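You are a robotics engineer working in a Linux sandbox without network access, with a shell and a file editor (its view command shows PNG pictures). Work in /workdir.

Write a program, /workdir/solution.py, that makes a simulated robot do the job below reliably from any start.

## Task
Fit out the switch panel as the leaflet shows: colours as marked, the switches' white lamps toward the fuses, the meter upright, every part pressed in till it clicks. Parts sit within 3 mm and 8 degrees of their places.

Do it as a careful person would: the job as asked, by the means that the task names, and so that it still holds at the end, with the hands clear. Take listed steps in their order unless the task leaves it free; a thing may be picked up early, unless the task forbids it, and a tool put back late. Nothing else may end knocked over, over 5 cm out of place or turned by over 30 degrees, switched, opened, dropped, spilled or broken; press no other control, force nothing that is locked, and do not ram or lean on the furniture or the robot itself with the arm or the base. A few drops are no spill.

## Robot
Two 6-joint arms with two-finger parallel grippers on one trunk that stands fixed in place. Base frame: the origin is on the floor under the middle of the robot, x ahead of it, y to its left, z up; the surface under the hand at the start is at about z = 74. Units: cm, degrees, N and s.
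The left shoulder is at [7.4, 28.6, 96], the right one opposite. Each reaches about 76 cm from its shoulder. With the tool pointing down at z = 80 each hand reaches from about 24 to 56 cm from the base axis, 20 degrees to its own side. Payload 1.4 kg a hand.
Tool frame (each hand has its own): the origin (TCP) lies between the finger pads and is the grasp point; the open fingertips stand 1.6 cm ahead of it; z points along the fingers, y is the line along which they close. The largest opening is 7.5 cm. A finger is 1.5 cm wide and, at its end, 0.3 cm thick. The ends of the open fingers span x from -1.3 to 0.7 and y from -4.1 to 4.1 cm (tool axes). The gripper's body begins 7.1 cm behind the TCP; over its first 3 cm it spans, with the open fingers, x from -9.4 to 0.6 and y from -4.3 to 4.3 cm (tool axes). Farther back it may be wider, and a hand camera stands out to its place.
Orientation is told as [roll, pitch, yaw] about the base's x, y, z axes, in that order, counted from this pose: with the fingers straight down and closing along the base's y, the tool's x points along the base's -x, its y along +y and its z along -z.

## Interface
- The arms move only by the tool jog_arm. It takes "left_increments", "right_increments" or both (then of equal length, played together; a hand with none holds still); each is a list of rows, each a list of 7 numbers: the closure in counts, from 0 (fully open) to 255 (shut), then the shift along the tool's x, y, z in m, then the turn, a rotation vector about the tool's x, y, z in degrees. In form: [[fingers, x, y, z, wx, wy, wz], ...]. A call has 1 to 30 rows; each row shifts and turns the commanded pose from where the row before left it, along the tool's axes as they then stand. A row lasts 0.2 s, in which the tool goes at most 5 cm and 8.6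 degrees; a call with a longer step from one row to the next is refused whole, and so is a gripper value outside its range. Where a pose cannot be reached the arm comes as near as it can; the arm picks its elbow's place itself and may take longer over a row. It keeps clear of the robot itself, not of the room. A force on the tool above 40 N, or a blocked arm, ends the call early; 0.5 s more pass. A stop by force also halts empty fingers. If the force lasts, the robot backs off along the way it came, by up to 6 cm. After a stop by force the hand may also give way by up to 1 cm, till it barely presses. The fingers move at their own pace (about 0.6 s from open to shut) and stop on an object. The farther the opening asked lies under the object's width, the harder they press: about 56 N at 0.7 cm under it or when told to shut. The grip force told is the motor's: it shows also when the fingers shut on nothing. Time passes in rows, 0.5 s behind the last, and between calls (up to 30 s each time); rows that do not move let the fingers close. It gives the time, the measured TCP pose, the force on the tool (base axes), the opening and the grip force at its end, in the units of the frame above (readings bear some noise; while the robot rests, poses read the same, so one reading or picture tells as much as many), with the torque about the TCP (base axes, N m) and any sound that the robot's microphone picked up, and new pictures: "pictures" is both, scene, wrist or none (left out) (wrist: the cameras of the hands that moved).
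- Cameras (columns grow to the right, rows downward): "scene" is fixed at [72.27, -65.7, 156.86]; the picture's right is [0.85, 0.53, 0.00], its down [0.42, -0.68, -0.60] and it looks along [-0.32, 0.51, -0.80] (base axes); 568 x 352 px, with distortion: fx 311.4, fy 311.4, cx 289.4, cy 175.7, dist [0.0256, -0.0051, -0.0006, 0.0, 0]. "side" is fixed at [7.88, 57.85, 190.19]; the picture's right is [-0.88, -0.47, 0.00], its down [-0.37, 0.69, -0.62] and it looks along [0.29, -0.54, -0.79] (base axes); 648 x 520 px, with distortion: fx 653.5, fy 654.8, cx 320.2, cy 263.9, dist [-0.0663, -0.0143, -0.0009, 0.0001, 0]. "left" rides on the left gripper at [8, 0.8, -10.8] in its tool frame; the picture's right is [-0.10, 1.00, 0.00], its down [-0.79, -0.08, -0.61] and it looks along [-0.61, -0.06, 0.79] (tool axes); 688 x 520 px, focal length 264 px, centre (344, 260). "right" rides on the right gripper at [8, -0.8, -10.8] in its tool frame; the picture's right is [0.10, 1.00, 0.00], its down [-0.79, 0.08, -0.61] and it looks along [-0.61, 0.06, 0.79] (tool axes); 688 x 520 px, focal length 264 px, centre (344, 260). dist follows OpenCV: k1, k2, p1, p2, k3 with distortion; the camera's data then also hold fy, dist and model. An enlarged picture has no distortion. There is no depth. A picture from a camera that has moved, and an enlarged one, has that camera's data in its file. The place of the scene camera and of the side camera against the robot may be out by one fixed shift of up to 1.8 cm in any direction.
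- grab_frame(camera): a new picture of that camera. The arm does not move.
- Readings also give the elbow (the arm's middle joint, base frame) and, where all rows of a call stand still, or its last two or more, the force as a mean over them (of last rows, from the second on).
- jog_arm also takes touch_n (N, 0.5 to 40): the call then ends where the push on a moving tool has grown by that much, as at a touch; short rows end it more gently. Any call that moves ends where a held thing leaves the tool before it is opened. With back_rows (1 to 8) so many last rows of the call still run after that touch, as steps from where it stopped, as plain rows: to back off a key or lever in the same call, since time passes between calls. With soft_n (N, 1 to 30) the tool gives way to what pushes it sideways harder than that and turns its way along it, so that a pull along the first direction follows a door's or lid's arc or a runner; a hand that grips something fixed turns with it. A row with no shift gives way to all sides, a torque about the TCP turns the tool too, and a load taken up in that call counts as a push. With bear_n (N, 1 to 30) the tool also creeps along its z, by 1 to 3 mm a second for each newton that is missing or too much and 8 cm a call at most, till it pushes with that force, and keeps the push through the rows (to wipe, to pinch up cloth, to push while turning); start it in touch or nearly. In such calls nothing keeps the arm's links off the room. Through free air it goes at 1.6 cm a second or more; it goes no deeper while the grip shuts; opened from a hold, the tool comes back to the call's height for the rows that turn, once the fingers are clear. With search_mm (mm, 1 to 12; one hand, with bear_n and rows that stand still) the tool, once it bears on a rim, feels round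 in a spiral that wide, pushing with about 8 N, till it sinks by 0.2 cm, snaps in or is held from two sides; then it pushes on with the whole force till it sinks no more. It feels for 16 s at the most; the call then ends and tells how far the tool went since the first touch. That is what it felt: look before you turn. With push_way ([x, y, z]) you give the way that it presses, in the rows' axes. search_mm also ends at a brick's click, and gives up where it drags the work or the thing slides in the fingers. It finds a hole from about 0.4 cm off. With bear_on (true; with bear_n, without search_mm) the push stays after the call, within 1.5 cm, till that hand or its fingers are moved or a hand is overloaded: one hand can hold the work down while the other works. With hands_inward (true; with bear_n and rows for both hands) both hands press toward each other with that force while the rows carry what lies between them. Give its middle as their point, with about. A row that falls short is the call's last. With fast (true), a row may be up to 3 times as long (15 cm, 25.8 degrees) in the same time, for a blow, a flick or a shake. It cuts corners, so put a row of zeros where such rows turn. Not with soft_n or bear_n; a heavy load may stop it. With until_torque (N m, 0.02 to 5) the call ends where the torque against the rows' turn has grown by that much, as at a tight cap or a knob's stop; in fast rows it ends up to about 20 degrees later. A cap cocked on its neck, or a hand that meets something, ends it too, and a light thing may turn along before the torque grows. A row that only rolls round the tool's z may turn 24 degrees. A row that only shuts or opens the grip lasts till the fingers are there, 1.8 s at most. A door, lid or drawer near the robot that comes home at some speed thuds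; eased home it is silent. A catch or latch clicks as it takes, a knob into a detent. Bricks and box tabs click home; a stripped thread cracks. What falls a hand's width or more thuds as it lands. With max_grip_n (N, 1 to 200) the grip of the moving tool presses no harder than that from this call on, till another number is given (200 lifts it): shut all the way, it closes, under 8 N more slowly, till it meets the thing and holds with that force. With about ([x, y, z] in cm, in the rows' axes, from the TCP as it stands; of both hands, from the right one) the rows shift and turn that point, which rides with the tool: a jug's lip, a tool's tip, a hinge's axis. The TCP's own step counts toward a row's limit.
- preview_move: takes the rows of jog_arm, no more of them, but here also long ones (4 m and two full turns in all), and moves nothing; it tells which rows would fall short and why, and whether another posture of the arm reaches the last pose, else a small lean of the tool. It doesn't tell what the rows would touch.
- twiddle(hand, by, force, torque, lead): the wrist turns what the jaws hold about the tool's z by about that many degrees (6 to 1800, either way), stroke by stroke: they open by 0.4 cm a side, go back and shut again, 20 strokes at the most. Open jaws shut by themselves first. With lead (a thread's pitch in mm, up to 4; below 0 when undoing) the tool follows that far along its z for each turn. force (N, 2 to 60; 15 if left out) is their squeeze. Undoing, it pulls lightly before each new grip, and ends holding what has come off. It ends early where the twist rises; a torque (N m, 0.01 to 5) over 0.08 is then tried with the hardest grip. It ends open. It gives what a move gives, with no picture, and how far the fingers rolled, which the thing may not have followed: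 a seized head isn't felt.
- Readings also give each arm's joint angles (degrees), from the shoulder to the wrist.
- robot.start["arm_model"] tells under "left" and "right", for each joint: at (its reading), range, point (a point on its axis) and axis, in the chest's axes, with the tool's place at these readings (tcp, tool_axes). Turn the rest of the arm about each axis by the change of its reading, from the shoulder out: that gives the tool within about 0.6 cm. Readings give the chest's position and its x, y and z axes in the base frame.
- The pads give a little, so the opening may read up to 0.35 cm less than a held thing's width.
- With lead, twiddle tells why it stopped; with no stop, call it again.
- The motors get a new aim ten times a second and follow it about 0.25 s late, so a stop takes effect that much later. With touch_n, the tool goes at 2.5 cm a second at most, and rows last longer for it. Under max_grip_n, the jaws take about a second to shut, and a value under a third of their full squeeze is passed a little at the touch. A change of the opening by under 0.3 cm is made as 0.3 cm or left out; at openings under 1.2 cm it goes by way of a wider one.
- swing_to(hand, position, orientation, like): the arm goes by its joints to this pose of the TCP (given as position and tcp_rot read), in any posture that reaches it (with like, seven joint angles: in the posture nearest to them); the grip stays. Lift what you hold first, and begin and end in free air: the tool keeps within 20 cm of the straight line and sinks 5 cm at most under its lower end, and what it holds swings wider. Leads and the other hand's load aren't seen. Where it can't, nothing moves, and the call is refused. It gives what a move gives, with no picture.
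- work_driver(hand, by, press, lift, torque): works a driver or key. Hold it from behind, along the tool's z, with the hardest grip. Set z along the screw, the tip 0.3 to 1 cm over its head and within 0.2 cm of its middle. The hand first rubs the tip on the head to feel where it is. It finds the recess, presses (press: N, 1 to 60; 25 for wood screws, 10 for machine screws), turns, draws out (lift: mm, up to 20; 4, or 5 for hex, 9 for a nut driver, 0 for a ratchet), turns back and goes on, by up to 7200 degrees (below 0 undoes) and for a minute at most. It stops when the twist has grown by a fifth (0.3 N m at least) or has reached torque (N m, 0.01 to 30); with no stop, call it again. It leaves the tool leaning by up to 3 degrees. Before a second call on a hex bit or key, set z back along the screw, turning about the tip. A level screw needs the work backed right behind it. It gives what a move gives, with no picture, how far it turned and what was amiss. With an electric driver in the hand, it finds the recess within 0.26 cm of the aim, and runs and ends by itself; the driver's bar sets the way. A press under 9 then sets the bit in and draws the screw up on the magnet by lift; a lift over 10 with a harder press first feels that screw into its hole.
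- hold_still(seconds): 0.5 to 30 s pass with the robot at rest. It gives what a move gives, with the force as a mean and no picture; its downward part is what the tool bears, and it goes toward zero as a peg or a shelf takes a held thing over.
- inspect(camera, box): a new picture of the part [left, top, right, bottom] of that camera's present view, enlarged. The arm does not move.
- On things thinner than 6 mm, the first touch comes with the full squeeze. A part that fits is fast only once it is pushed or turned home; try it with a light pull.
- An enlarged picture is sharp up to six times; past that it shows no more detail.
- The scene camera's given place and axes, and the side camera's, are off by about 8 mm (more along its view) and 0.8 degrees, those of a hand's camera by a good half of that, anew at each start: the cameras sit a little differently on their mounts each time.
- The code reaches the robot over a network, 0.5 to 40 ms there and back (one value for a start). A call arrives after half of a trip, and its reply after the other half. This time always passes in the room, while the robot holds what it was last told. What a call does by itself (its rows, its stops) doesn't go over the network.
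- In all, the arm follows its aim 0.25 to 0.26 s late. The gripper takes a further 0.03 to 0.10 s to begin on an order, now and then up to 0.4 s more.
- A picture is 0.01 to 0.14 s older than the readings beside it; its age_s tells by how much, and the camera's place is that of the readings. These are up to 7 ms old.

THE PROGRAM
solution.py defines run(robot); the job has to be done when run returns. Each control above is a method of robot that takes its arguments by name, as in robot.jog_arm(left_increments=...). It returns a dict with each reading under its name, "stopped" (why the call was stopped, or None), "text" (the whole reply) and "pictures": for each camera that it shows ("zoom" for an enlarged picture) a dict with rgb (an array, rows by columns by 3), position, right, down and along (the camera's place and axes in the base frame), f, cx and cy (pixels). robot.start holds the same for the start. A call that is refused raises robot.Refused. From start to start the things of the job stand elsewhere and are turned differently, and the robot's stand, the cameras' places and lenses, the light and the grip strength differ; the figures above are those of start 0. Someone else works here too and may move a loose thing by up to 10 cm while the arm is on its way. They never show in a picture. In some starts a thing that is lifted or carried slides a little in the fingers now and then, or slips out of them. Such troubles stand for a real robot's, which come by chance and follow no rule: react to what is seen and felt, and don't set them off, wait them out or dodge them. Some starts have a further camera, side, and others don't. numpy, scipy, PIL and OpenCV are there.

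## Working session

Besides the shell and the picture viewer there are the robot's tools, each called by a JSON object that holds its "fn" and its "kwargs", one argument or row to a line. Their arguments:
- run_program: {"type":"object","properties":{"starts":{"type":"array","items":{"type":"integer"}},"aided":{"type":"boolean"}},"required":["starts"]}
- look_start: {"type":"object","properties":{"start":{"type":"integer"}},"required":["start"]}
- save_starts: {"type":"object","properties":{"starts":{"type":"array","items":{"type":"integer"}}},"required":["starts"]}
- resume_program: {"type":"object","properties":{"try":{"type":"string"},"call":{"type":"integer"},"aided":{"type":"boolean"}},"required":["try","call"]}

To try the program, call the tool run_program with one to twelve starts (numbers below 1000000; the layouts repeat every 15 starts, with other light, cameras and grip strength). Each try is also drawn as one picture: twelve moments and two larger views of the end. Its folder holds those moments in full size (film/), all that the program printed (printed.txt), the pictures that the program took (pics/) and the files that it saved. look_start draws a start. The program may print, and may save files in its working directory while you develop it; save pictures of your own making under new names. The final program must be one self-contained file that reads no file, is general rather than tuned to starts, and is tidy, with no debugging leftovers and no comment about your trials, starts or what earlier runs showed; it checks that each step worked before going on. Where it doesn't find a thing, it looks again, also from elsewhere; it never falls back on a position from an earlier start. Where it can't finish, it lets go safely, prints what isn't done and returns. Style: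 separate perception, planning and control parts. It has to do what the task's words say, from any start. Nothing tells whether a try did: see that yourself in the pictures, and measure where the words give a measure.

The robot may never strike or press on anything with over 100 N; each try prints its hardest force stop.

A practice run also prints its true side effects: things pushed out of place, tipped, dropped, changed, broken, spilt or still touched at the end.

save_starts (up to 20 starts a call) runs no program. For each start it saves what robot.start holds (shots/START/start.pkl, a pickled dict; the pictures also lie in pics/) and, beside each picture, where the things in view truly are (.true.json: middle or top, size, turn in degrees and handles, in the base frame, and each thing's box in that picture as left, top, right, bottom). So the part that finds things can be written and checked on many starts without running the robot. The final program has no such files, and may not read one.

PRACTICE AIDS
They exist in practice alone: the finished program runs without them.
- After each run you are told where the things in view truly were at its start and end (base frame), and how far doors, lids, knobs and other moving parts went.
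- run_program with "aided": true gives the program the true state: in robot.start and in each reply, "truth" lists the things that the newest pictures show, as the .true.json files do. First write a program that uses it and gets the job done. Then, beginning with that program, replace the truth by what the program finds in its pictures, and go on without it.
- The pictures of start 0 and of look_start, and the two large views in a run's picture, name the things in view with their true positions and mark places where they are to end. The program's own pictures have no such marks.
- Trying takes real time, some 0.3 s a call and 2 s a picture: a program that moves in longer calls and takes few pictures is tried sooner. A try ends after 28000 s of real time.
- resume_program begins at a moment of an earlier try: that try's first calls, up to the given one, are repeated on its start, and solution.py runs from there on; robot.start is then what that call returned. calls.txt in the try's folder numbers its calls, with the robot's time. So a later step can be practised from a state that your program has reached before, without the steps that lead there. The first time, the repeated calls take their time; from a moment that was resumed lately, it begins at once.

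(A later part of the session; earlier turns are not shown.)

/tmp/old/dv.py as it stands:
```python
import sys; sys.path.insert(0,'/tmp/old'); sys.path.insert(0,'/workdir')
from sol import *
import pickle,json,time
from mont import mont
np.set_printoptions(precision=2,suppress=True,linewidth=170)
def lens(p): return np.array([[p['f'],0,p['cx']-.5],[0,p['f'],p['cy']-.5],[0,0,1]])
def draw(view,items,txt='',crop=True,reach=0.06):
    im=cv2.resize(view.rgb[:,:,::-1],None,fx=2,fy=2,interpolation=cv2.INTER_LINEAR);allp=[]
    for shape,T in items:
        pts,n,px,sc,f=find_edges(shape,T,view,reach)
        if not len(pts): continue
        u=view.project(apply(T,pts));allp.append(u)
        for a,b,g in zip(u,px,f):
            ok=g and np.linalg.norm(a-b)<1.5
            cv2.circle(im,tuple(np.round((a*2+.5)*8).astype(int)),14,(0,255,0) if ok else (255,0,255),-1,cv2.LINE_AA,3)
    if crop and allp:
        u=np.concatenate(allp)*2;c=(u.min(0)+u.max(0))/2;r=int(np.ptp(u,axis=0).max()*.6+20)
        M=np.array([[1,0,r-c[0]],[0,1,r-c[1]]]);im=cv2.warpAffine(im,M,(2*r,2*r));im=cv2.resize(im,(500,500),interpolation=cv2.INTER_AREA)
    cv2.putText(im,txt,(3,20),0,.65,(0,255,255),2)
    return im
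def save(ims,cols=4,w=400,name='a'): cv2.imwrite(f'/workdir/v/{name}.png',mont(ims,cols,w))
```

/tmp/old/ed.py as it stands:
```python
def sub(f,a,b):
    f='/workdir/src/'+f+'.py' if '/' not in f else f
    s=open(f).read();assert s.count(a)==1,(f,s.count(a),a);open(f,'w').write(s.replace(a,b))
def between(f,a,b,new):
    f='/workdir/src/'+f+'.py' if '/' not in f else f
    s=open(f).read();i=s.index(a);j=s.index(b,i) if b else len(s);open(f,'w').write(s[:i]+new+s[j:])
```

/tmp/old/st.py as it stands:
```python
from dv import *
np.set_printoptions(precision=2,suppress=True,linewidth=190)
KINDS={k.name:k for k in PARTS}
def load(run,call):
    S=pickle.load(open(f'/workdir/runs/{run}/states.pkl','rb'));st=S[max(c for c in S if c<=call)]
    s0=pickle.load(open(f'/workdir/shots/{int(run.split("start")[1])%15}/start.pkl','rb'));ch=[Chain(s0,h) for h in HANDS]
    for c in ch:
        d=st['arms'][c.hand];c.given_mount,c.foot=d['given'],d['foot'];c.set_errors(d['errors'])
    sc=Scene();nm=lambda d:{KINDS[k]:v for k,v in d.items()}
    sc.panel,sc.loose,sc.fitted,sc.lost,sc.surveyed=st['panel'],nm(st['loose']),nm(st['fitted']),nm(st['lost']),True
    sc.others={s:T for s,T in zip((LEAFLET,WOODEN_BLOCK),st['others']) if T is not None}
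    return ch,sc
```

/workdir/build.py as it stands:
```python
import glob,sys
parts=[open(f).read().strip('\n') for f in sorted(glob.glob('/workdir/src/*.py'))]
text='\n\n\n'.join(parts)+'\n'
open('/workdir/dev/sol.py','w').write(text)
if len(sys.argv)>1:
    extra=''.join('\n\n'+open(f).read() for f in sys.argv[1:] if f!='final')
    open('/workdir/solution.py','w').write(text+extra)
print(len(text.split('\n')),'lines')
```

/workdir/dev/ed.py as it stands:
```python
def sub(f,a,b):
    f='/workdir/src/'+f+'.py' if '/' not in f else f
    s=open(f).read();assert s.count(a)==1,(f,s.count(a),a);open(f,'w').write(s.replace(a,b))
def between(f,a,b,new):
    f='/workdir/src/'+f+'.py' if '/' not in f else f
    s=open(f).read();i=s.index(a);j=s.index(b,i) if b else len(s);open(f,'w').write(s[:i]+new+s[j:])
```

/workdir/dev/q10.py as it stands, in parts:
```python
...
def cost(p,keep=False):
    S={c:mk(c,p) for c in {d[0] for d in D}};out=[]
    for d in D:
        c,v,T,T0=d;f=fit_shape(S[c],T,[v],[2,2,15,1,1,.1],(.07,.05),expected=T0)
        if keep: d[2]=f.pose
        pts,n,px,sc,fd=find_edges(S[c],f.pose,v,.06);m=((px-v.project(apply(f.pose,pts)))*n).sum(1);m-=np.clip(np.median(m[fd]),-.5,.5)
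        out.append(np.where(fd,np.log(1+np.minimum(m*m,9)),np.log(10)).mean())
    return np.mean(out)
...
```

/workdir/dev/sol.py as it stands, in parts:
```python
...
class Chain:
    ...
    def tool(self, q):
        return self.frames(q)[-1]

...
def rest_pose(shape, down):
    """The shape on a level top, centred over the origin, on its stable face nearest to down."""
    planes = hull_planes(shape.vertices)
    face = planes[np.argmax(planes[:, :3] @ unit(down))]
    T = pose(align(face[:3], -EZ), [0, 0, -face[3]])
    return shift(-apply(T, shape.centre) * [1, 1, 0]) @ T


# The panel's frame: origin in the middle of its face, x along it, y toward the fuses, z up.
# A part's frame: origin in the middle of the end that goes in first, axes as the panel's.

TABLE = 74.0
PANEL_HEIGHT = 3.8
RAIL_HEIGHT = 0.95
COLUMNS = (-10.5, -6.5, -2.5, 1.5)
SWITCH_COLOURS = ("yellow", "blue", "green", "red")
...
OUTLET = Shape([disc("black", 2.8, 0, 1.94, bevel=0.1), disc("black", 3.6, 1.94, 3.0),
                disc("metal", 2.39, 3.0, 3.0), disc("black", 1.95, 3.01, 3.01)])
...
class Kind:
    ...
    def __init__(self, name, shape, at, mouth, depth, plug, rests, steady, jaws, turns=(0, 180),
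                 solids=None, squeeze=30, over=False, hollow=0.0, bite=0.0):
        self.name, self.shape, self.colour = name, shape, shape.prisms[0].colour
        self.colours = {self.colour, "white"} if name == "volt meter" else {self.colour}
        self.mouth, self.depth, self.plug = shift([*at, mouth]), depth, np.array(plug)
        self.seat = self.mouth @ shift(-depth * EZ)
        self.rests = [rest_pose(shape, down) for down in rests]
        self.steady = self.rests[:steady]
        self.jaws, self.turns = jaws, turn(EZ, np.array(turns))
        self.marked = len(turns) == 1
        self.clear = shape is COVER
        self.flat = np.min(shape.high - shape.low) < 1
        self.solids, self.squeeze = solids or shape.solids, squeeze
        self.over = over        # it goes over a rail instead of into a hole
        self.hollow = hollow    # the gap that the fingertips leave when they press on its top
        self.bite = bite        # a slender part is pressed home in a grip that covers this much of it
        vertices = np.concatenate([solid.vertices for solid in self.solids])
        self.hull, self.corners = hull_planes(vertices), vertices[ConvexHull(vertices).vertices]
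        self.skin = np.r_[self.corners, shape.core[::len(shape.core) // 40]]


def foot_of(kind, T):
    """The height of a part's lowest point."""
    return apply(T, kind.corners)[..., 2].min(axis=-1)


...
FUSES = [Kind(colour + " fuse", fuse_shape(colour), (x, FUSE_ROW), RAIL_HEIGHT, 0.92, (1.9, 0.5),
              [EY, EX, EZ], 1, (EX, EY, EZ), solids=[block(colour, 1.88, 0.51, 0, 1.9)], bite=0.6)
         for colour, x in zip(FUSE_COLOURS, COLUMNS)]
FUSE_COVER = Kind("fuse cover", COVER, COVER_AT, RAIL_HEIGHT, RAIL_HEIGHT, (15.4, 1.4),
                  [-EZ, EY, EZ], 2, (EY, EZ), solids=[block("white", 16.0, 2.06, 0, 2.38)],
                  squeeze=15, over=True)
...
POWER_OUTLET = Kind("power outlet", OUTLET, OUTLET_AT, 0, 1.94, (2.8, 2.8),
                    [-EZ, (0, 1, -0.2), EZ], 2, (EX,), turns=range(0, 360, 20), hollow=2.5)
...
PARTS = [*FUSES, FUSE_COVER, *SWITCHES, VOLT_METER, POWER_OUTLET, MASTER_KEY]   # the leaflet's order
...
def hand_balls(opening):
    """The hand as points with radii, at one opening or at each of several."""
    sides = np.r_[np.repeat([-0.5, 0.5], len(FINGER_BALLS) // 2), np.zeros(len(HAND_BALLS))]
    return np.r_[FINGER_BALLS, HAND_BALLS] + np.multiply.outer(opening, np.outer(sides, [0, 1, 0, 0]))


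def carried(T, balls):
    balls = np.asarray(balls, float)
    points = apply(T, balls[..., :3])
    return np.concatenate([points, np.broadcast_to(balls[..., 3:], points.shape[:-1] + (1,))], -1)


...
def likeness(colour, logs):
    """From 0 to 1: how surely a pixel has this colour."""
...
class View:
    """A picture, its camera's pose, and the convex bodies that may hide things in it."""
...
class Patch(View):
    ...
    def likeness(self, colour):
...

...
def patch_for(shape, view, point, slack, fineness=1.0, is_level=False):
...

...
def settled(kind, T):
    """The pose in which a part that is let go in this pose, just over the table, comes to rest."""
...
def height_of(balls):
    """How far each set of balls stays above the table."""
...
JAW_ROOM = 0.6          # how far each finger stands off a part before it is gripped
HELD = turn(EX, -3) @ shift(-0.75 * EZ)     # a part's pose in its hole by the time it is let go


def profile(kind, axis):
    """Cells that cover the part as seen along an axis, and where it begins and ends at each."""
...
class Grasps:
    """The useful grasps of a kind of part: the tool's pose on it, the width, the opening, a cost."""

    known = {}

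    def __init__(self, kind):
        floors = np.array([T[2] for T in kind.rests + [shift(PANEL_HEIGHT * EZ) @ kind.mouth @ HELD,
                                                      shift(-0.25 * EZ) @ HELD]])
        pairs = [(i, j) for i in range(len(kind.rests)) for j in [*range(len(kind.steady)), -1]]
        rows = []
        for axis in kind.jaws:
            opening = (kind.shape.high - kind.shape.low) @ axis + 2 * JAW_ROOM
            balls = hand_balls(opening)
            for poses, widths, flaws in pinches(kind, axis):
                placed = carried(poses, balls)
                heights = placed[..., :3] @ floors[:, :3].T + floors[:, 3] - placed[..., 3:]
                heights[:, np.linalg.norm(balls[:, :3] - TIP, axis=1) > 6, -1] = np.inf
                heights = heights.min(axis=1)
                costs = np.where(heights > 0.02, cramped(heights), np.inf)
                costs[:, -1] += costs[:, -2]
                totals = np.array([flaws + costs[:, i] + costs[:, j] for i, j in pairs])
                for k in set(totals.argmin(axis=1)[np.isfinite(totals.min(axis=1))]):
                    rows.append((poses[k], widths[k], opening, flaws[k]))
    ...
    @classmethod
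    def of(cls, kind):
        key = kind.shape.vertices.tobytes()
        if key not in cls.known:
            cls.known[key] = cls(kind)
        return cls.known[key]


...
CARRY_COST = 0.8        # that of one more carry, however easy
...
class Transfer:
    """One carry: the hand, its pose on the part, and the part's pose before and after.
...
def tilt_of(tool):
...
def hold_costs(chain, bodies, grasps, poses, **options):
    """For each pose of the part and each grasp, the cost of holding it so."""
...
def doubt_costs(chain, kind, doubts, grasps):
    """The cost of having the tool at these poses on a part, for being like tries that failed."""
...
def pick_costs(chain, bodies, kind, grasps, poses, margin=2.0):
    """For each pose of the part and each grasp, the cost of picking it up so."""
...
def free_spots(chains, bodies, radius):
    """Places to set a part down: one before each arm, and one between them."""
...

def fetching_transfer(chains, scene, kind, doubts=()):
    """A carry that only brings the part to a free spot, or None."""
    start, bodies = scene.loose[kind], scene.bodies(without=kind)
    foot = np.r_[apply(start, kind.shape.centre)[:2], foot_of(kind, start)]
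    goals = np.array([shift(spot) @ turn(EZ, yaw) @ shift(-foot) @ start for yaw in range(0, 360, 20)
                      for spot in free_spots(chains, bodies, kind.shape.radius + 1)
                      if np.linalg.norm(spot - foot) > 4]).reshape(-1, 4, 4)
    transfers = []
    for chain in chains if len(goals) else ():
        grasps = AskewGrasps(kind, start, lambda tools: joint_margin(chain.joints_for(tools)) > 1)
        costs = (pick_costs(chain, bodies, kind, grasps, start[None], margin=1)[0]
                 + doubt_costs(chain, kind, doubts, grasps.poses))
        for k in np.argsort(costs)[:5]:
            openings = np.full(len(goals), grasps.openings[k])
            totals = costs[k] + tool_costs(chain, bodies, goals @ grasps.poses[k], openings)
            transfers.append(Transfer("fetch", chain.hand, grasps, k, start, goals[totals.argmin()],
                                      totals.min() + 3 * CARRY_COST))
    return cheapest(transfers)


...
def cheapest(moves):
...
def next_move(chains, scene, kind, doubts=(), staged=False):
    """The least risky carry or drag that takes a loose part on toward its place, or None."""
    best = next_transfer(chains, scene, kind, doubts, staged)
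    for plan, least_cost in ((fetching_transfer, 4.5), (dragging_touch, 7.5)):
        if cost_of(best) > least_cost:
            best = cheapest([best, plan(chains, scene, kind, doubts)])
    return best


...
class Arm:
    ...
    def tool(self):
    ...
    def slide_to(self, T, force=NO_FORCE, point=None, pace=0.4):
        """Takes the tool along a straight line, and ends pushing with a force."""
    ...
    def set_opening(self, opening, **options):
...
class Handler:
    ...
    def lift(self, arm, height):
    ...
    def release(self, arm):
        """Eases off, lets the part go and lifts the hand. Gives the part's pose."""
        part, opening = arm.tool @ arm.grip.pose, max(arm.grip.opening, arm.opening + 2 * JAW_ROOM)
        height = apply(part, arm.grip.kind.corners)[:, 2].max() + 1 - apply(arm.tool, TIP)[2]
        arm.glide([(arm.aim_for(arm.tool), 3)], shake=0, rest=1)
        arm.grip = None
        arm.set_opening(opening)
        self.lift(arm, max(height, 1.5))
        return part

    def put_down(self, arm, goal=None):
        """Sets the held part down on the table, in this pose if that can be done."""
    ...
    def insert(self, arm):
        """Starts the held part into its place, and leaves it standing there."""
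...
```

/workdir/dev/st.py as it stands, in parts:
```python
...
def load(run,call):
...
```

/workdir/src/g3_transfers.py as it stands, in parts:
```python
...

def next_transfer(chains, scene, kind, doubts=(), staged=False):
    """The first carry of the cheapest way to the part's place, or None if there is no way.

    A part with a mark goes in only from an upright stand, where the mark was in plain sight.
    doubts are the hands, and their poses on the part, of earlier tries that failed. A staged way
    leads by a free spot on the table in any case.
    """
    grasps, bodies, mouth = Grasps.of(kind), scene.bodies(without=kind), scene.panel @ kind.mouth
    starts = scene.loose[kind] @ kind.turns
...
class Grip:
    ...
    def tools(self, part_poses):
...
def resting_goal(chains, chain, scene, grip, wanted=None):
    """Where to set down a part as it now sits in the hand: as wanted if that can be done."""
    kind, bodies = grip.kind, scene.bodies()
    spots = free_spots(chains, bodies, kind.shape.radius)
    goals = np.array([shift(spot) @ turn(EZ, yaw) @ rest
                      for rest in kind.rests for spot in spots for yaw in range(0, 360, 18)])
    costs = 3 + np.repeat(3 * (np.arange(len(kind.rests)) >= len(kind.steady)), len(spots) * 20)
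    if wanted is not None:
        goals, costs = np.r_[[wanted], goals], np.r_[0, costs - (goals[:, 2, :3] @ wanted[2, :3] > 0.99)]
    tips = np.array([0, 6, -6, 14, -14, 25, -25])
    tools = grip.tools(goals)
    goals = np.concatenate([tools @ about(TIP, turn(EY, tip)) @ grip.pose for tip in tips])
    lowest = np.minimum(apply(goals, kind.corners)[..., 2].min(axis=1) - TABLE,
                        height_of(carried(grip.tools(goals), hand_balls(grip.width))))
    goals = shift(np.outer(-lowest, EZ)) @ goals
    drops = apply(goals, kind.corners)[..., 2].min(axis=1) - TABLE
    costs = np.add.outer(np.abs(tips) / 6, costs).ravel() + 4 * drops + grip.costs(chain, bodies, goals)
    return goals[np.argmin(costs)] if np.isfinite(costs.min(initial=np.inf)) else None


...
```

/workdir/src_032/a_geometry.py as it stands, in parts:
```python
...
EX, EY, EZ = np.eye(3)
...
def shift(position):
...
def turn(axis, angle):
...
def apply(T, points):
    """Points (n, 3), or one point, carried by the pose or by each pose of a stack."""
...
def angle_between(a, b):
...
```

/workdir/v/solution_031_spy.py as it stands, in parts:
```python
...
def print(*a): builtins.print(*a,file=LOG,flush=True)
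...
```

View /workdir/v/a.png

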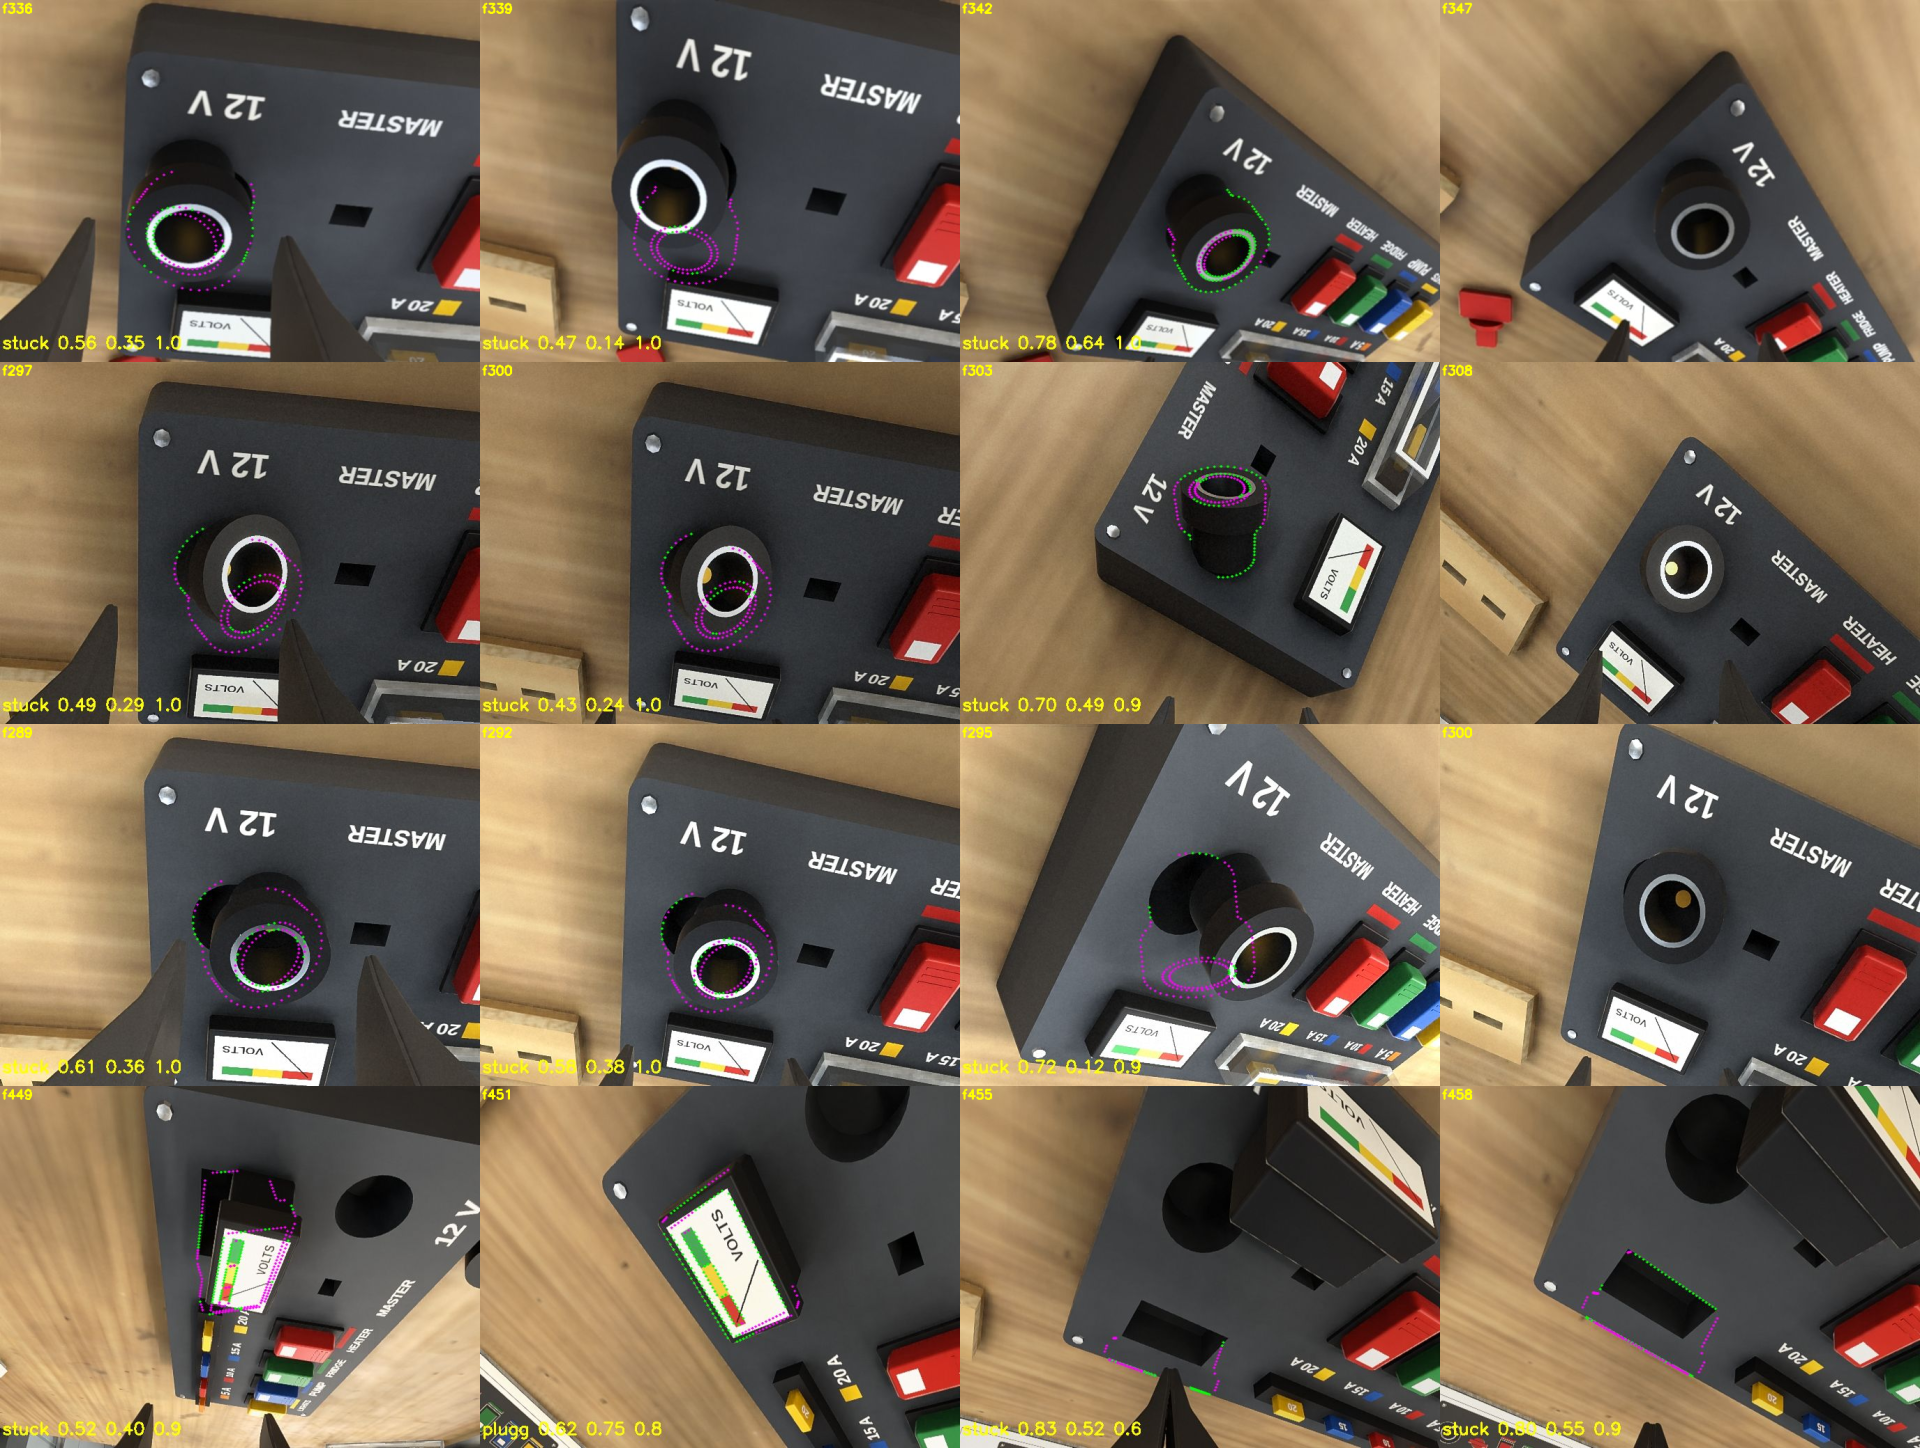

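```bash
cd /workdir && cp -r src src_034 && cat dev/ed.py && cat src/a_geometry.py | sed -n 1,108p && python3 - <<'E'
import sys;sys.path.insert(0,'/workdir/dev')
from ed import *
sub('c_models','''    return shift(-apply(T, shape.centre) * [1, 1, 0]) @ T''','''    return shift(-apply(T, shape.centre) * [1, 1, 0]) @ T


def tipped_poses(shape, rest):
    """The resting shape tipped to each side, well short of the angle from which it would not fall back."""
    for axis in (EX, EY, -EX, -EY):
        poses = turn(axis, np.arange(90)) @ shift(-apply(rest, shape.centre)) @ rest
        heights = -apply(poses, shape.vertices)[..., 2].min(axis=1)
        angle = min(int(0.6 * heights.argmax()), 30)
        yield shift(heights[angle] * EZ) @ poses[angle]''')
sub('d_catalogue','''        self.steady = self.rests[:steady]
''','''        self.steady = self.rests[:steady]
        self.tipped = np.array([list(tipped_poses(shape, rest)) for rest in self.steady])
''')
sub('g2_grasps','''    """The useful grasps of a kind of part: the tool's pose on it, the width, the opening, a cost."""

    known = {}

    def __init__(self, kind):
        floors = np.array([T[2] for T in kind.rests + [shift(PANEL_HEIGHT * EZ) @ kind.mouth @ HELD,
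                                                      shift(-0.25 * EZ) @ HELD]])
        pairs = [(i, j) for i in range(len(kind.rests)) for j in [*range(len(kind.steady)), -1]]
''','''    """The useful grasps of a kind of part: the tool's pose on it, the width, the opening, a cost.

    They take it from any rest to a steady one or into the panel; or else they serve for tipping it over.
    """

    known = {}

    def __init__(self, kind, tipping):
        goals = list(DROP @ np.concatenate(kind.tipped)) if tipping else kind.steady
        plugged = [shift(PANEL_HEIGHT * EZ) @ kind.mouth @ HELD, shift(-0.25 * EZ) @ HELD]
        floors = np.array([T[2] for T in goals + kind.rests + plugged])
        ends = [*range(len(goals))] + [-1] * (not tipping)
        pairs = [(len(goals) + i, j) for i in range(len(kind.rests)) for j in ends]
''')
sub('g2_grasps','''    def of(cls, kind):
        key = kind.shape.vertices.tobytes()
        if key not in cls.known:
            cls.known[key] = cls(kind)
''','''    def of(cls, kind, tipping=False):
        key = kind.shape.vertices.tobytes(), tipping
        if key not in cls.known:
            cls.known[key] = cls(kind, tipping)
''')
sub('g2_grasps','''by the time it is let go
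''','''by the time it is let go
DROP = shift(0.35 * EZ)                     # the room left under a tipped part, for the lower finger
BACK = shift(-2.5 * EZ)                     # the tool's way out from under it
''')
sub('g3_transfers','''def fetching_transfer(chains, scene, kind, doubts=()):
    """A carry that only brings the part to a free spot, or None."""
    start, bodies = scene.loose[kind], scene.bodies(without=kind)
    foot = np.r_[apply(start, kind.shape.centre)[:2], foot_of(kind, start)]
    goals = np.array([shift(spot) @ turn(EZ, yaw) @ shift(-foot) @ start for yaw in range(0, 360, 20)
                      for spot in free_spots(chains, bodies, kind.shape.radius + 1)
                      if np.linalg.norm(spot - foot) > 4]).reshape(-1, 4, 4)
    transfers = []
''','''def tipping_transfer(chains, scene, kind, doubts=()):
    """A carry that lets the part go at a tilt, so that it falls on to a better rest; or None."""
    starts, bodies = scene.loose[kind] @ kind.turns, scene.bodies(without=kind)
    rank = np.argmax([(starts[:, 2, :3] @ rest[2, :3]).max() for rest in kind.rests])
    spots, transfers = free_spots(chains, bodies, kind.shape.radius + 1), []
    for number, poses in enumerate(kind.tipped[:rank] if spots else ()):
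        grasps = Grasps.of(kind, tipping=True)
        goals = np.array([shift(spot) @ turn(EZ, yaw) @ DROP @ T
                          for spot in spots for T in poses for yaw in range(0, 360, 18)])
        for chain in chains:
            picks = pick_costs(chain, bodies, kind, grasps, starts)
            picks += doubt_costs(chain, kind, doubts, grasps.poses)
            puts = hold_costs(chain, bodies, grasps, goals, margin=6)
            totals = picks.min(axis=0) + puts.min(axis=0) + CARRY_COST * min(number, 1)
            k = totals.argmin()
            transfers.append(Transfer("turn", chain.hand, grasps, k, starts[picks[:, k].argmin()],
                                      goals[puts[:, k].argmin()], totals[k] + CARRY_COST))
    return cheapest(transfers)


def fetching_transfer(chains, scene, kind, doubts=()):
    """A carry that only brings the part to a free spot, or None. From another such it gains little."""
    start, bodies = scene.loose[kind], scene.bodies(without=kind)
    foot = np.r_[apply(start, kind.shape.centre)[:2], foot_of(kind, start)]
    spots = free_spots(chains, bodies, kind.shape.radius + 1)
    others = [spot for spot in spots if np.linalg.norm(spot - foot) > 4]
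    goals = np.array([shift(spot) @ turn(EZ, yaw) @ shift(-foot) @ start
                      for yaw in range(0, 360, 20) for spot in others])
    extra, transfers = CARRY_COST * (3 if len(others) == len(spots) else 9), []
''')
sub('g3_transfers','''                                      totals.min() + 3 * CARRY_COST))''','''                                      totals.min() + extra))''')
sub('g4_touches','''((fetching_transfer, 4.5), (dragging_touch, 7.5))''','''((tipping_transfer, 4.5), (fetching_transfer, 4.5), (dragging_touch, 7.5))''')
E
python3 build.py; cd dev; cat > u1.py <<'E'
from st import *
ch,sc=load('034_start70',900)
def d(m): return 'None' if m is None else f'{m.purpose} {m.cost:.1f} {m.hand[0]}{tilt_of(m.start@m.grasp):.0f}>{tilt_of(m.goal@m.grasp):.0f}'
for k in [FUSE_COVER,FUSES[0],PARTS[5],*PARTS[9:]]:
    t=time.time();print(k.name,len(Grasps.of(k).poses),len(Grasps.of(k,True).poses),f'{time.time()-t:.0f}s',[[round(angle_between(T[2,:3],r[2,:3])) for T in Ts] for Ts,r in zip(k.tipped,k.steady)])
    for i,r in enumerate(k.rests):
        if not i: continue
        s=copy.copy(sc);s.loose=dict(sc.loose);s.fitted={o:o.seat for o in PARTS[:PARTS.index(k)]}
        for o in s.fitted: s.loose.pop(o,None)
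        s.loose.pop(FUSE_COVER,None)
        out=[];t=time.time()
        for yaw in (0,50,110):
            s.loose[k]=shift([30,-30,TABLE])@turn(EZ,yaw)@r
            m=tipping_transfer(ch,s,k)
            out.append(d(m)+(f' ->{settled(k,m.goal)[2,:3].round(1)}' if m else ''))
        print('  ',i,r[2,:3],out,f'{time.time()-t:.0f}s',flush=True)
E
python3 u1.py
```

```text
< truncated: earlier output is in /tmp/bash_jobs.1000/5b801849ac97/stdout >
on, 1
    return out


def shift(position):
    return pose(position=position)


def turn(axis, angle):
    return pose(rot(np.asarray(angle, float)[..., None] * axis))


def inv(T):
    back = np.swapaxes(T[..., :3, :3], -1, -2)
    return pose(back, -(back @ T[..., :3, 3:])[..., 0])


def apply(T, points):
    """Points (n, 3), or one point, carried by the pose or by each pose of a stack."""
    points = np.asarray(points, float)
    if points.ndim == 1:
        return T[..., :3, :3] @ points + T[..., :3, 3]
    return points @ np.swapaxes(T[..., :3, :3], -1, -2) + T[..., None, :3, 3]


def nudge(twist):
    """Pose of a rotation vector and a shift, six numbers in all."""
    twist = np.asarray(twist, float)
    return pose(rot(twist[..., :3]), twist[..., 3:])


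def twist_of(T):
    return np.concatenate([rotvec(T[..., :3, :3]), T[..., :3, 3]], axis=-1)


def about(point, T):
    """The motion T, carried out about a point."""
    return shift(point) @ T @ shift(-np.asarray(point, float))


def angle_between(a, b):
    return np.degrees(np.arccos(np.clip(np.sum(unit(a) * unit(b), axis=-1), -1, 1)))


def align(a, b):
    """Smallest rotation that takes direction a to direction b."""
    axis = np.cross(a, b)
    if np.linalg.norm(axis) < 1e-9 and np.ndim(axis) == 1:
        axis = np.cross(a, EX if abs(unit(a)[0]) < 0.9 else EY)
    return rot(unit(axis) * angle_between(a, b)[..., None])


def heading(v):
    return np.degrees(np.arctan2(v[..., 1], v[..., 0]))


def ramp(value, low, high):
    """0 at low, 1 at high, and constant beyond them."""
    return np.clip((value - low) / (high - low), 0, 1)


def corners(low, high):
    return np.array(list(itertools.product(*zip(low, high))), float)
2839 lines
fuse cover 454 936 21s [[25, 30, 25, 30], [28, 30, 29, 30]]
   1 [ 0. -1.  0.] ['turn 2.2 r6>65 ->[0. 0. 1.]', 'turn 2.2 r6>65 ->[0. 0. 1.]', 'turn 2.2 r0>65 ->[-0.  0.  1.]'] 19s
   2 [-0.  0. -1.] ['turn 2.7 r0>61 ->[ 0. -1. -0.]', 'turn 2.7 r0>61 ->[ 0. -1. -0.]', 'turn 2.7 r0>61 ->[ 0. -1. -0.]'] 44s
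orange fuse 143 342 9s [[30, 30, 30, 30]]
   1 [-1.  0.  0.] ['turn 1.5 r36>24 ->[-0. -1.  0.]', 'turn 1.5 r33>27 ->[-0. -1.  0.]', 'turn 1.6 r15>45 ->[-0. -1.  0.]'] 11s
   2 [-0.  0. -1.] ['turn 1.5 r36>24 ->[ 0. -1. -0.]', 'turn 1.5 r33>27 ->[ 0. -1. -0.]', 'turn 1.6 r15>45 ->[ 0. -1.  0.]'] 10s
yellow switch 550 1410 20s [[27, 18, 27, 18], [30, 30, 30, 30], [30, 30, 30, 30]]
   1 [-0.99  0.    0.1 ] ['turn 1.7 r12>54 ->[-0.  0.  1.]', 'turn 1.7 r12>54 ->[-0.  0.  1.]', 'turn 1.5 r33>33 ->[-0.  0.  1.]'] 17s
   2 [0.99 0.   0.1 ] ['turn 2.6 r36>75 ->[0. 0. 1.]', 'turn 1.5 r30>36 ->[0. 0. 1.]', 'turn 1.5 r36>30 ->[0. 0. 1.]'] 35s
   3 [ 0.   -0.99  0.15] ['turn 1.3 r33>21 ->[0. 0. 1.]', 'turn 1.3 r24>30 ->[-0. -0.  1.]', 'turn 1.4 r15>39 ->[ 0. -0.  1.]'] 58s
   4 [0.   0.99 0.15] ['turn 1.3 r24>30 ->[0. 0. 1.]', 'turn 1.5 r33>21 ->[0. 0. 1.]', 'turn 1.5 r9>45 ->[ 0. -0.  1.]'] 57s
   5 [-0.  0. -1.] ['turn 2.3 r21>45 ->[-1.   0.  -0.2]', 'turn 2.3 r27>39 ->[ 1.   0.  -0.2]', 'turn 2.2 r33>33 ->[-1.  -0.  -0.2]'] 60s
volt meter 360 896 13s [[24, 30, 24, 30], [24, 30, 30, 30], [30, 30, 24, 30]]
   1 [ 0.   -0.99  0.16] ['turn 1.3 r27>30 ->[ 0. -0.  1.]', 'turn 1.4 r15>42 ->[ 0. -0.  1.]', 'turn 2.1 r9>66 ->[-0. -0.  1.]'] 17s
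   2 [0.   0.99 0.16] ['turn 1.3 r27>30 ->[-0.  0.  1.]', 'turn 1.3 r27>30 ->[-0.  0.  1.]', 'turn 1.4 r15>42 ->[-0.  0.  1.]'] 31s
   3 [-0.99  0.    0.16] ['turn 1.2 r21>30 ->[-0. -0.  1.]', 'turn 1.2 r27>24 ->[-0. -0.  1.]', 'turn 1.2 r27>24 ->[-0.  0.  1.]'] 45s
   4 [0.99 0.   0.16] ['turn 1.5 r3>48 ->[0. 0. 1.]', 'turn 1.2 r21>30 ->[0. 0. 1.]', 'turn 1.2 r27>24 ->[ 0. -0.  1.]'] 44s
   5 [-0.  0. -1.] ['turn 2.3 r36>33 ->[-0.  1. -0.]', 'turn 2.3 r30>39 ->[ 0. -1. -0.]', 'turn 2.4 r18>51 ->[ 0. -1. -0.]'] 42s
power outlet 197 268 6s [[25, 25, 25, 25], [21, 30, 30, 30]]
   1 [ 0.08 -0.98  0.2 ] ['turn 1.8 r22>32 ->[0. 0. 1.]', 'turn 1.9 r19>35 ->[ 0. -0.  1.]', 'turn 1.9 r19>35 ->[ 0. -0.  1.]'] 7s
Still running in the background as job /tmp/bash_jobs.1000/5b801849ac97 (pid 8117).
```

```bash
cd /workdir && sleep 45; tail -8 /tmp/bash_jobs.1000/5b801849ac97/stdout; python3 - <<'E'
import sys;sys.path.insert(0,'/workdir/dev')
from ed import *
sub('g3_transfers','''    """A carry that only brings the part to a free spot, or None. From another such it gains little."""
    start, bodies = scene.loose[kind], scene.bodies(without=kind)
    foot = np.r_[apply(start, kind.shape.centre)[:2], foot_of(kind, start)]
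    spots = free_spots(chains, bodies, kind.shape.radius + 1)
    others = [spot for spot in spots if np.linalg.norm(spot - foot) > 4]
    goals = np.array([shift(spot) @ turn(EZ, yaw) @ shift(-foot) @ start
                      for yaw in range(0, 360, 20) for spot in others])
    extra, transfers = CARRY_COST * (3 if len(others) == len(spots) else 9), []
''','''    """A carry that only brings the part to a free spot, or None."""
    start, bodies = scene.loose[kind], scene.bodies(without=kind)
    foot = np.r_[apply(start, kind.shape.centre)[:2], foot_of(kind, start)]
    goals = np.array([shift(spot) @ turn(EZ, yaw) @ shift(-foot) @ start for yaw in range(0, 360, 20)
                      for spot in free_spots(chains, bodies, kind.shape.radius + 1)
                      if np.linalg.norm(spot - foot) > 4]).reshape(-1, 4, 4)
    transfers = []
''')
sub('g3_transfers','totals.min() + extra))','totals.min() + 3 * CARRY_COST))')
sub('g3_transfers','''def next_transfer(chains''','''def at_free_spot(chains, scene, kind):
    middle = apply(scene.loose[kind], kind.shape.centre)
    return any(np.linalg.norm((spot - middle)[:2]) < 4
               for spot in free_spots(chains, scene.bodies(without=kind), kind.shape.radius + 1))


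def next_transfer(chains''')
sub('g4_touches','''    for plan, least_cost in ((tipping_transfer, 4.5), (fetching_transfer, 4.5), (dragging_touch, 7.5)):
''','''    handy = at_free_spot(chains, scene, kind)
    remedies = (tipping_transfer, fetching_transfer) if handy else (fetching_transfer, dragging_touch)
    for plan, least_cost in zip(remedies, (4.5, 7.5)):
''')
sub('g3_transfers','''    if wanted is not None:
        goals, costs = np.r_[[wanted], goals], np.r_[0, costs - (goals[:, 2, :3] @ wanted[2, :3] > 0.99)]
''','''    if wanted is not None:
        rest = settled(kind, wanted)[2, :3]
        costs += angle_between(rest, wanted[2, :3]) / 6 - (goals[:, 2, :3] @ rest > 0.99)
        goals, costs = np.r_[[wanted], goals], np.r_[0, costs]
''')
sub('g3_transfers','''    costs = 3 + np.repeat(''','''    costs = 3.0 + np.repeat(''')
sub('g3_transfers','''    lowest = np.minimum(apply(goals, kind.corners)[..., 2].min(axis=1) - TABLE,
                        height_of(carried(grip.tools(goals), hand_balls(grip.width))))
    goals = shift(np.outer(-lowest, EZ)) @ goals
    drops = apply(goals, kind.corners)[..., 2].min(axis=1) - TABLE
''','''    shut, opened = (height_of(carried(grip.tools(goals), hand_balls(gap)))
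                    for gap in (grip.width, grip.opening))
    goals = shift(np.outer(-np.min([foot_of(kind, goals) - TABLE, shut, opened + 0.15], axis=0), EZ)) @ goals
    drops = foot_of(kind, goals) - TABLE
''')
sub('j_handling','''        arm.set_opening(opening)
        self.lift(arm, max(height, 1.5))
''','''        arm.set_opening(opening)
        if abs(arm.tool[2, 1]) > 0.6:       # one finger is under the part
            arm.slide_to(arm.tool @ BACK)
        self.lift(arm, max(height, 1.5))
''')
sub('g2_grasps','''BACK = shift(-2.5 * EZ)                     # the tool's way out from under it
''','')
sub('j_handling','arm.tool @ BACK','arm.tool @ shift(-2.5 * EZ)')
E
grep -n "def resting_goal" -A24 src/g3_transfers.py
```

```text
power outlet 197 268 6s [[25, 25, 25, 25], [21, 30, 30, 30]]
   1 [ 0.08 -0.98  0.2 ] ['turn 1.8 r22>32 ->[0. 0. 1.]', 'turn 1.9 r19>35 ->[ 0. -0.  1.]', 'turn 1.9 r19>35 ->[ 0. -0.  1.]'] 7s
   2 [-0.  0. -1.] ['turn 2.6 r39>33 ->[ 0.1 -1.  -0. ]', 'turn 2.6 r39>33 ->[ 0.1 -1.  -0. ]', 'turn 2.6 r39>33 ->[ 0.1 -1.  -0. ]'] 16s
master key 321 389 9s [[30, 30, 30, 30]]
   1 [ 0.   -0.93  0.36] ['turn 0.9 r6>5 ->[ 0.1 -0.9  0.3]', 'turn 0.9 r6>5 ->[ 0.1 -0.9  0.3]', 'turn 0.9 r6>5 ->[ 0.1 -0.9  0.3]'] 12s
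   2 [-1.  0.  0.] ['turn 1.9 r12>57 ->[-0.4 -0.9 -0.1]', 'turn 1.8 r21>55 ->[-0.4 -0.9 -0.1]', 'turn 1.8 r15>56 ->[-0.4 -0.9 -0.1]'] 10s
   3 [-0.  0. -1.] ['turn 1.1 r21>19 ->[ 0.  -0.9 -0.3]', 'turn 1.1 r21>19 ->[ 0.  -0.9 -0.3]', 'turn 1.1 r15>25 ->[ 0.  -0.9 -0.3]'] 11s
   4 [0. 0. 1.] ['turn 1.7 r42>38 ->[ 0.1 -0.9  0.3]', 'turn 1.7 r33>47 ->[ 0.1 -0.9  0.3]', 'turn 2.8 r24>56 ->[ 0.1 -0.9  0.3]'] 10s
277:def resting_goal(chains, chain, scene, grip, wanted=None):
278-    """Where to set down a part as it now sits in the hand: as wanted if that can be done."""
279-    kind, bodies = grip.kind, scene.bodies()
280-    spots = free_spots(chains, bodies, kind.shape.radius)
281-    goals = np.array([shift(spot) @ turn(EZ, yaw) @ rest
282-                      for rest in kind.rests for spot in spots for yaw in range(0, 360, 18)])
283-    costs = 3.0 + np.repeat(3 * (np.arange(len(kind.rests)) >= len(kind.steady)), len(spots) * 20)
284-    if wanted is not None:
285-        rest = settled(kind, wanted)[2, :3]
286-        costs += angle_between(rest, wanted[2, :3]) / 6 - (goals[:, 2, :3] @ rest > 0.99)
287-        goals, costs = np.r_[[wanted], goals], np.r_[0, costs]
288-    tips = np.array([0, 6, -6, 14, -14, 25, -25])
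289-    tools = grip.tools(goals)
290-    goals = np.concatenate([tools @ about(TIP, turn(EY, tip)) @ grip.pose for tip in tips])
291-    shut, opened = (height_of(carried(grip.tools(goals), hand_balls(gap)))
292-                    for gap in (grip.width, grip.opening))
293-    goals = shift(np.outer(-np.min([foot_of(kind, goals) - TABLE, shut, opened + 0.15], axis=0), EZ)) @ goals
294-    drops = foot_of(kind, goals) - TABLE
295-    costs = np.add.outer(np.abs(tips) / 6, costs).ravel() + 4 * drops + grip.costs(chain, bodies, goals)
296-    return goals[np.argmin(costs)] if np.isfinite(costs.min(initial=np.inf)) else None
297-
298-
299-class Entry:
300-    """A way into a hole or over the rail, in the frame of its mouth.
301-
```

```bash
cd /workdir && python3 build.py && cat dev/dv.py && cd dev && cat > u2.py <<'E'
from st import *
import glob
out=[]
for run,fs in (('034_start65',(336,339,342,345,347)),('034_start66',(297,300,303,306,308)),('034_start73',(289,292,295,298,300))):
    for f in fs:
        name,k,p,a=pickle.load(open(f'/workdir/runs/{run}/f{f:03d}.pkl','rb'));v=View(*p)
        ch,sc=load(run,{'5':1215,'6':1120,'3':1095}[run[-1]])
        pt=apply(sc.panel@POWER_OUTLET.mouth,[0,0,1.5])
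        P=patch_for(OUTLET,v,pt,2.5,1.5)
        im=np.hstack([P.rgb[:,:,::-1]]+[np.dstack([P.likeness(c)*255]*3) for c in ('black','metal')])
        out.append(cv2.resize(im.astype(np.uint8),(600,200)))
cv2.imwrite('/workdir/v/a.png',np.hstack([np.vstack(out[i*5:i*5+5]) for i in range(3)]))
E
python3 u2.py
```

```text
2849 lines
import sys; sys.path.insert(0,'/workdir/dev'); sys.path.insert(0,'/workdir')
from sol import *
import pickle,json,time
from mont import mont
np.set_printoptions(precision=2,suppress=True,linewidth=170)
def lens(p): return np.array([[p['f'],0,p['cx']-.5],[0,p['f'],p['cy']-.5],[0,0,1]])
def draw(view,items,txt='',crop=True,reach=0.06):
    im=cv2.resize(view.rgb[:,:,::-1],None,fx=2,fy=2,interpolation=cv2.INTER_LINEAR);allp=[]
    for shape,T in items:
        pts,n,px,sc,f=find_edges(shape,T,view,reach)
        if not len(pts): continue
        u=view.project(apply(T,pts));allp.append(u)
        for a,b,g in zip(u,px,f):
            ok=g and np.linalg.norm(a-b)<1.5
            cv2.circle(im,tuple(np.round((a*2+.5)*8).astype(int)),14,(0,255,0) if ok else (255,0,255),-1,cv2.LINE_AA,3)
    if crop and allp:
        u=np.concatenate(allp)*2;c=(u.min(0)+u.max(0))/2;r=int(np.ptp(u,axis=0).max()*.6+20)
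        M=np.array([[1,0,r-c[0]],[0,1,r-c[1]]]);im=cv2.warpAffine(im,M,(2*r,2*r));im=cv2.resize(im,(500,500),interpolation=cv2.INTER_AREA)
    cv2.putText(im,txt,(3,20),0,.65,(0,255,255),2)
    return im
def save(ims,cols=4,w=400,name='a'): cv2.imwrite(f'/workdir/v/{name}.png',mont(ims,cols,w))
```

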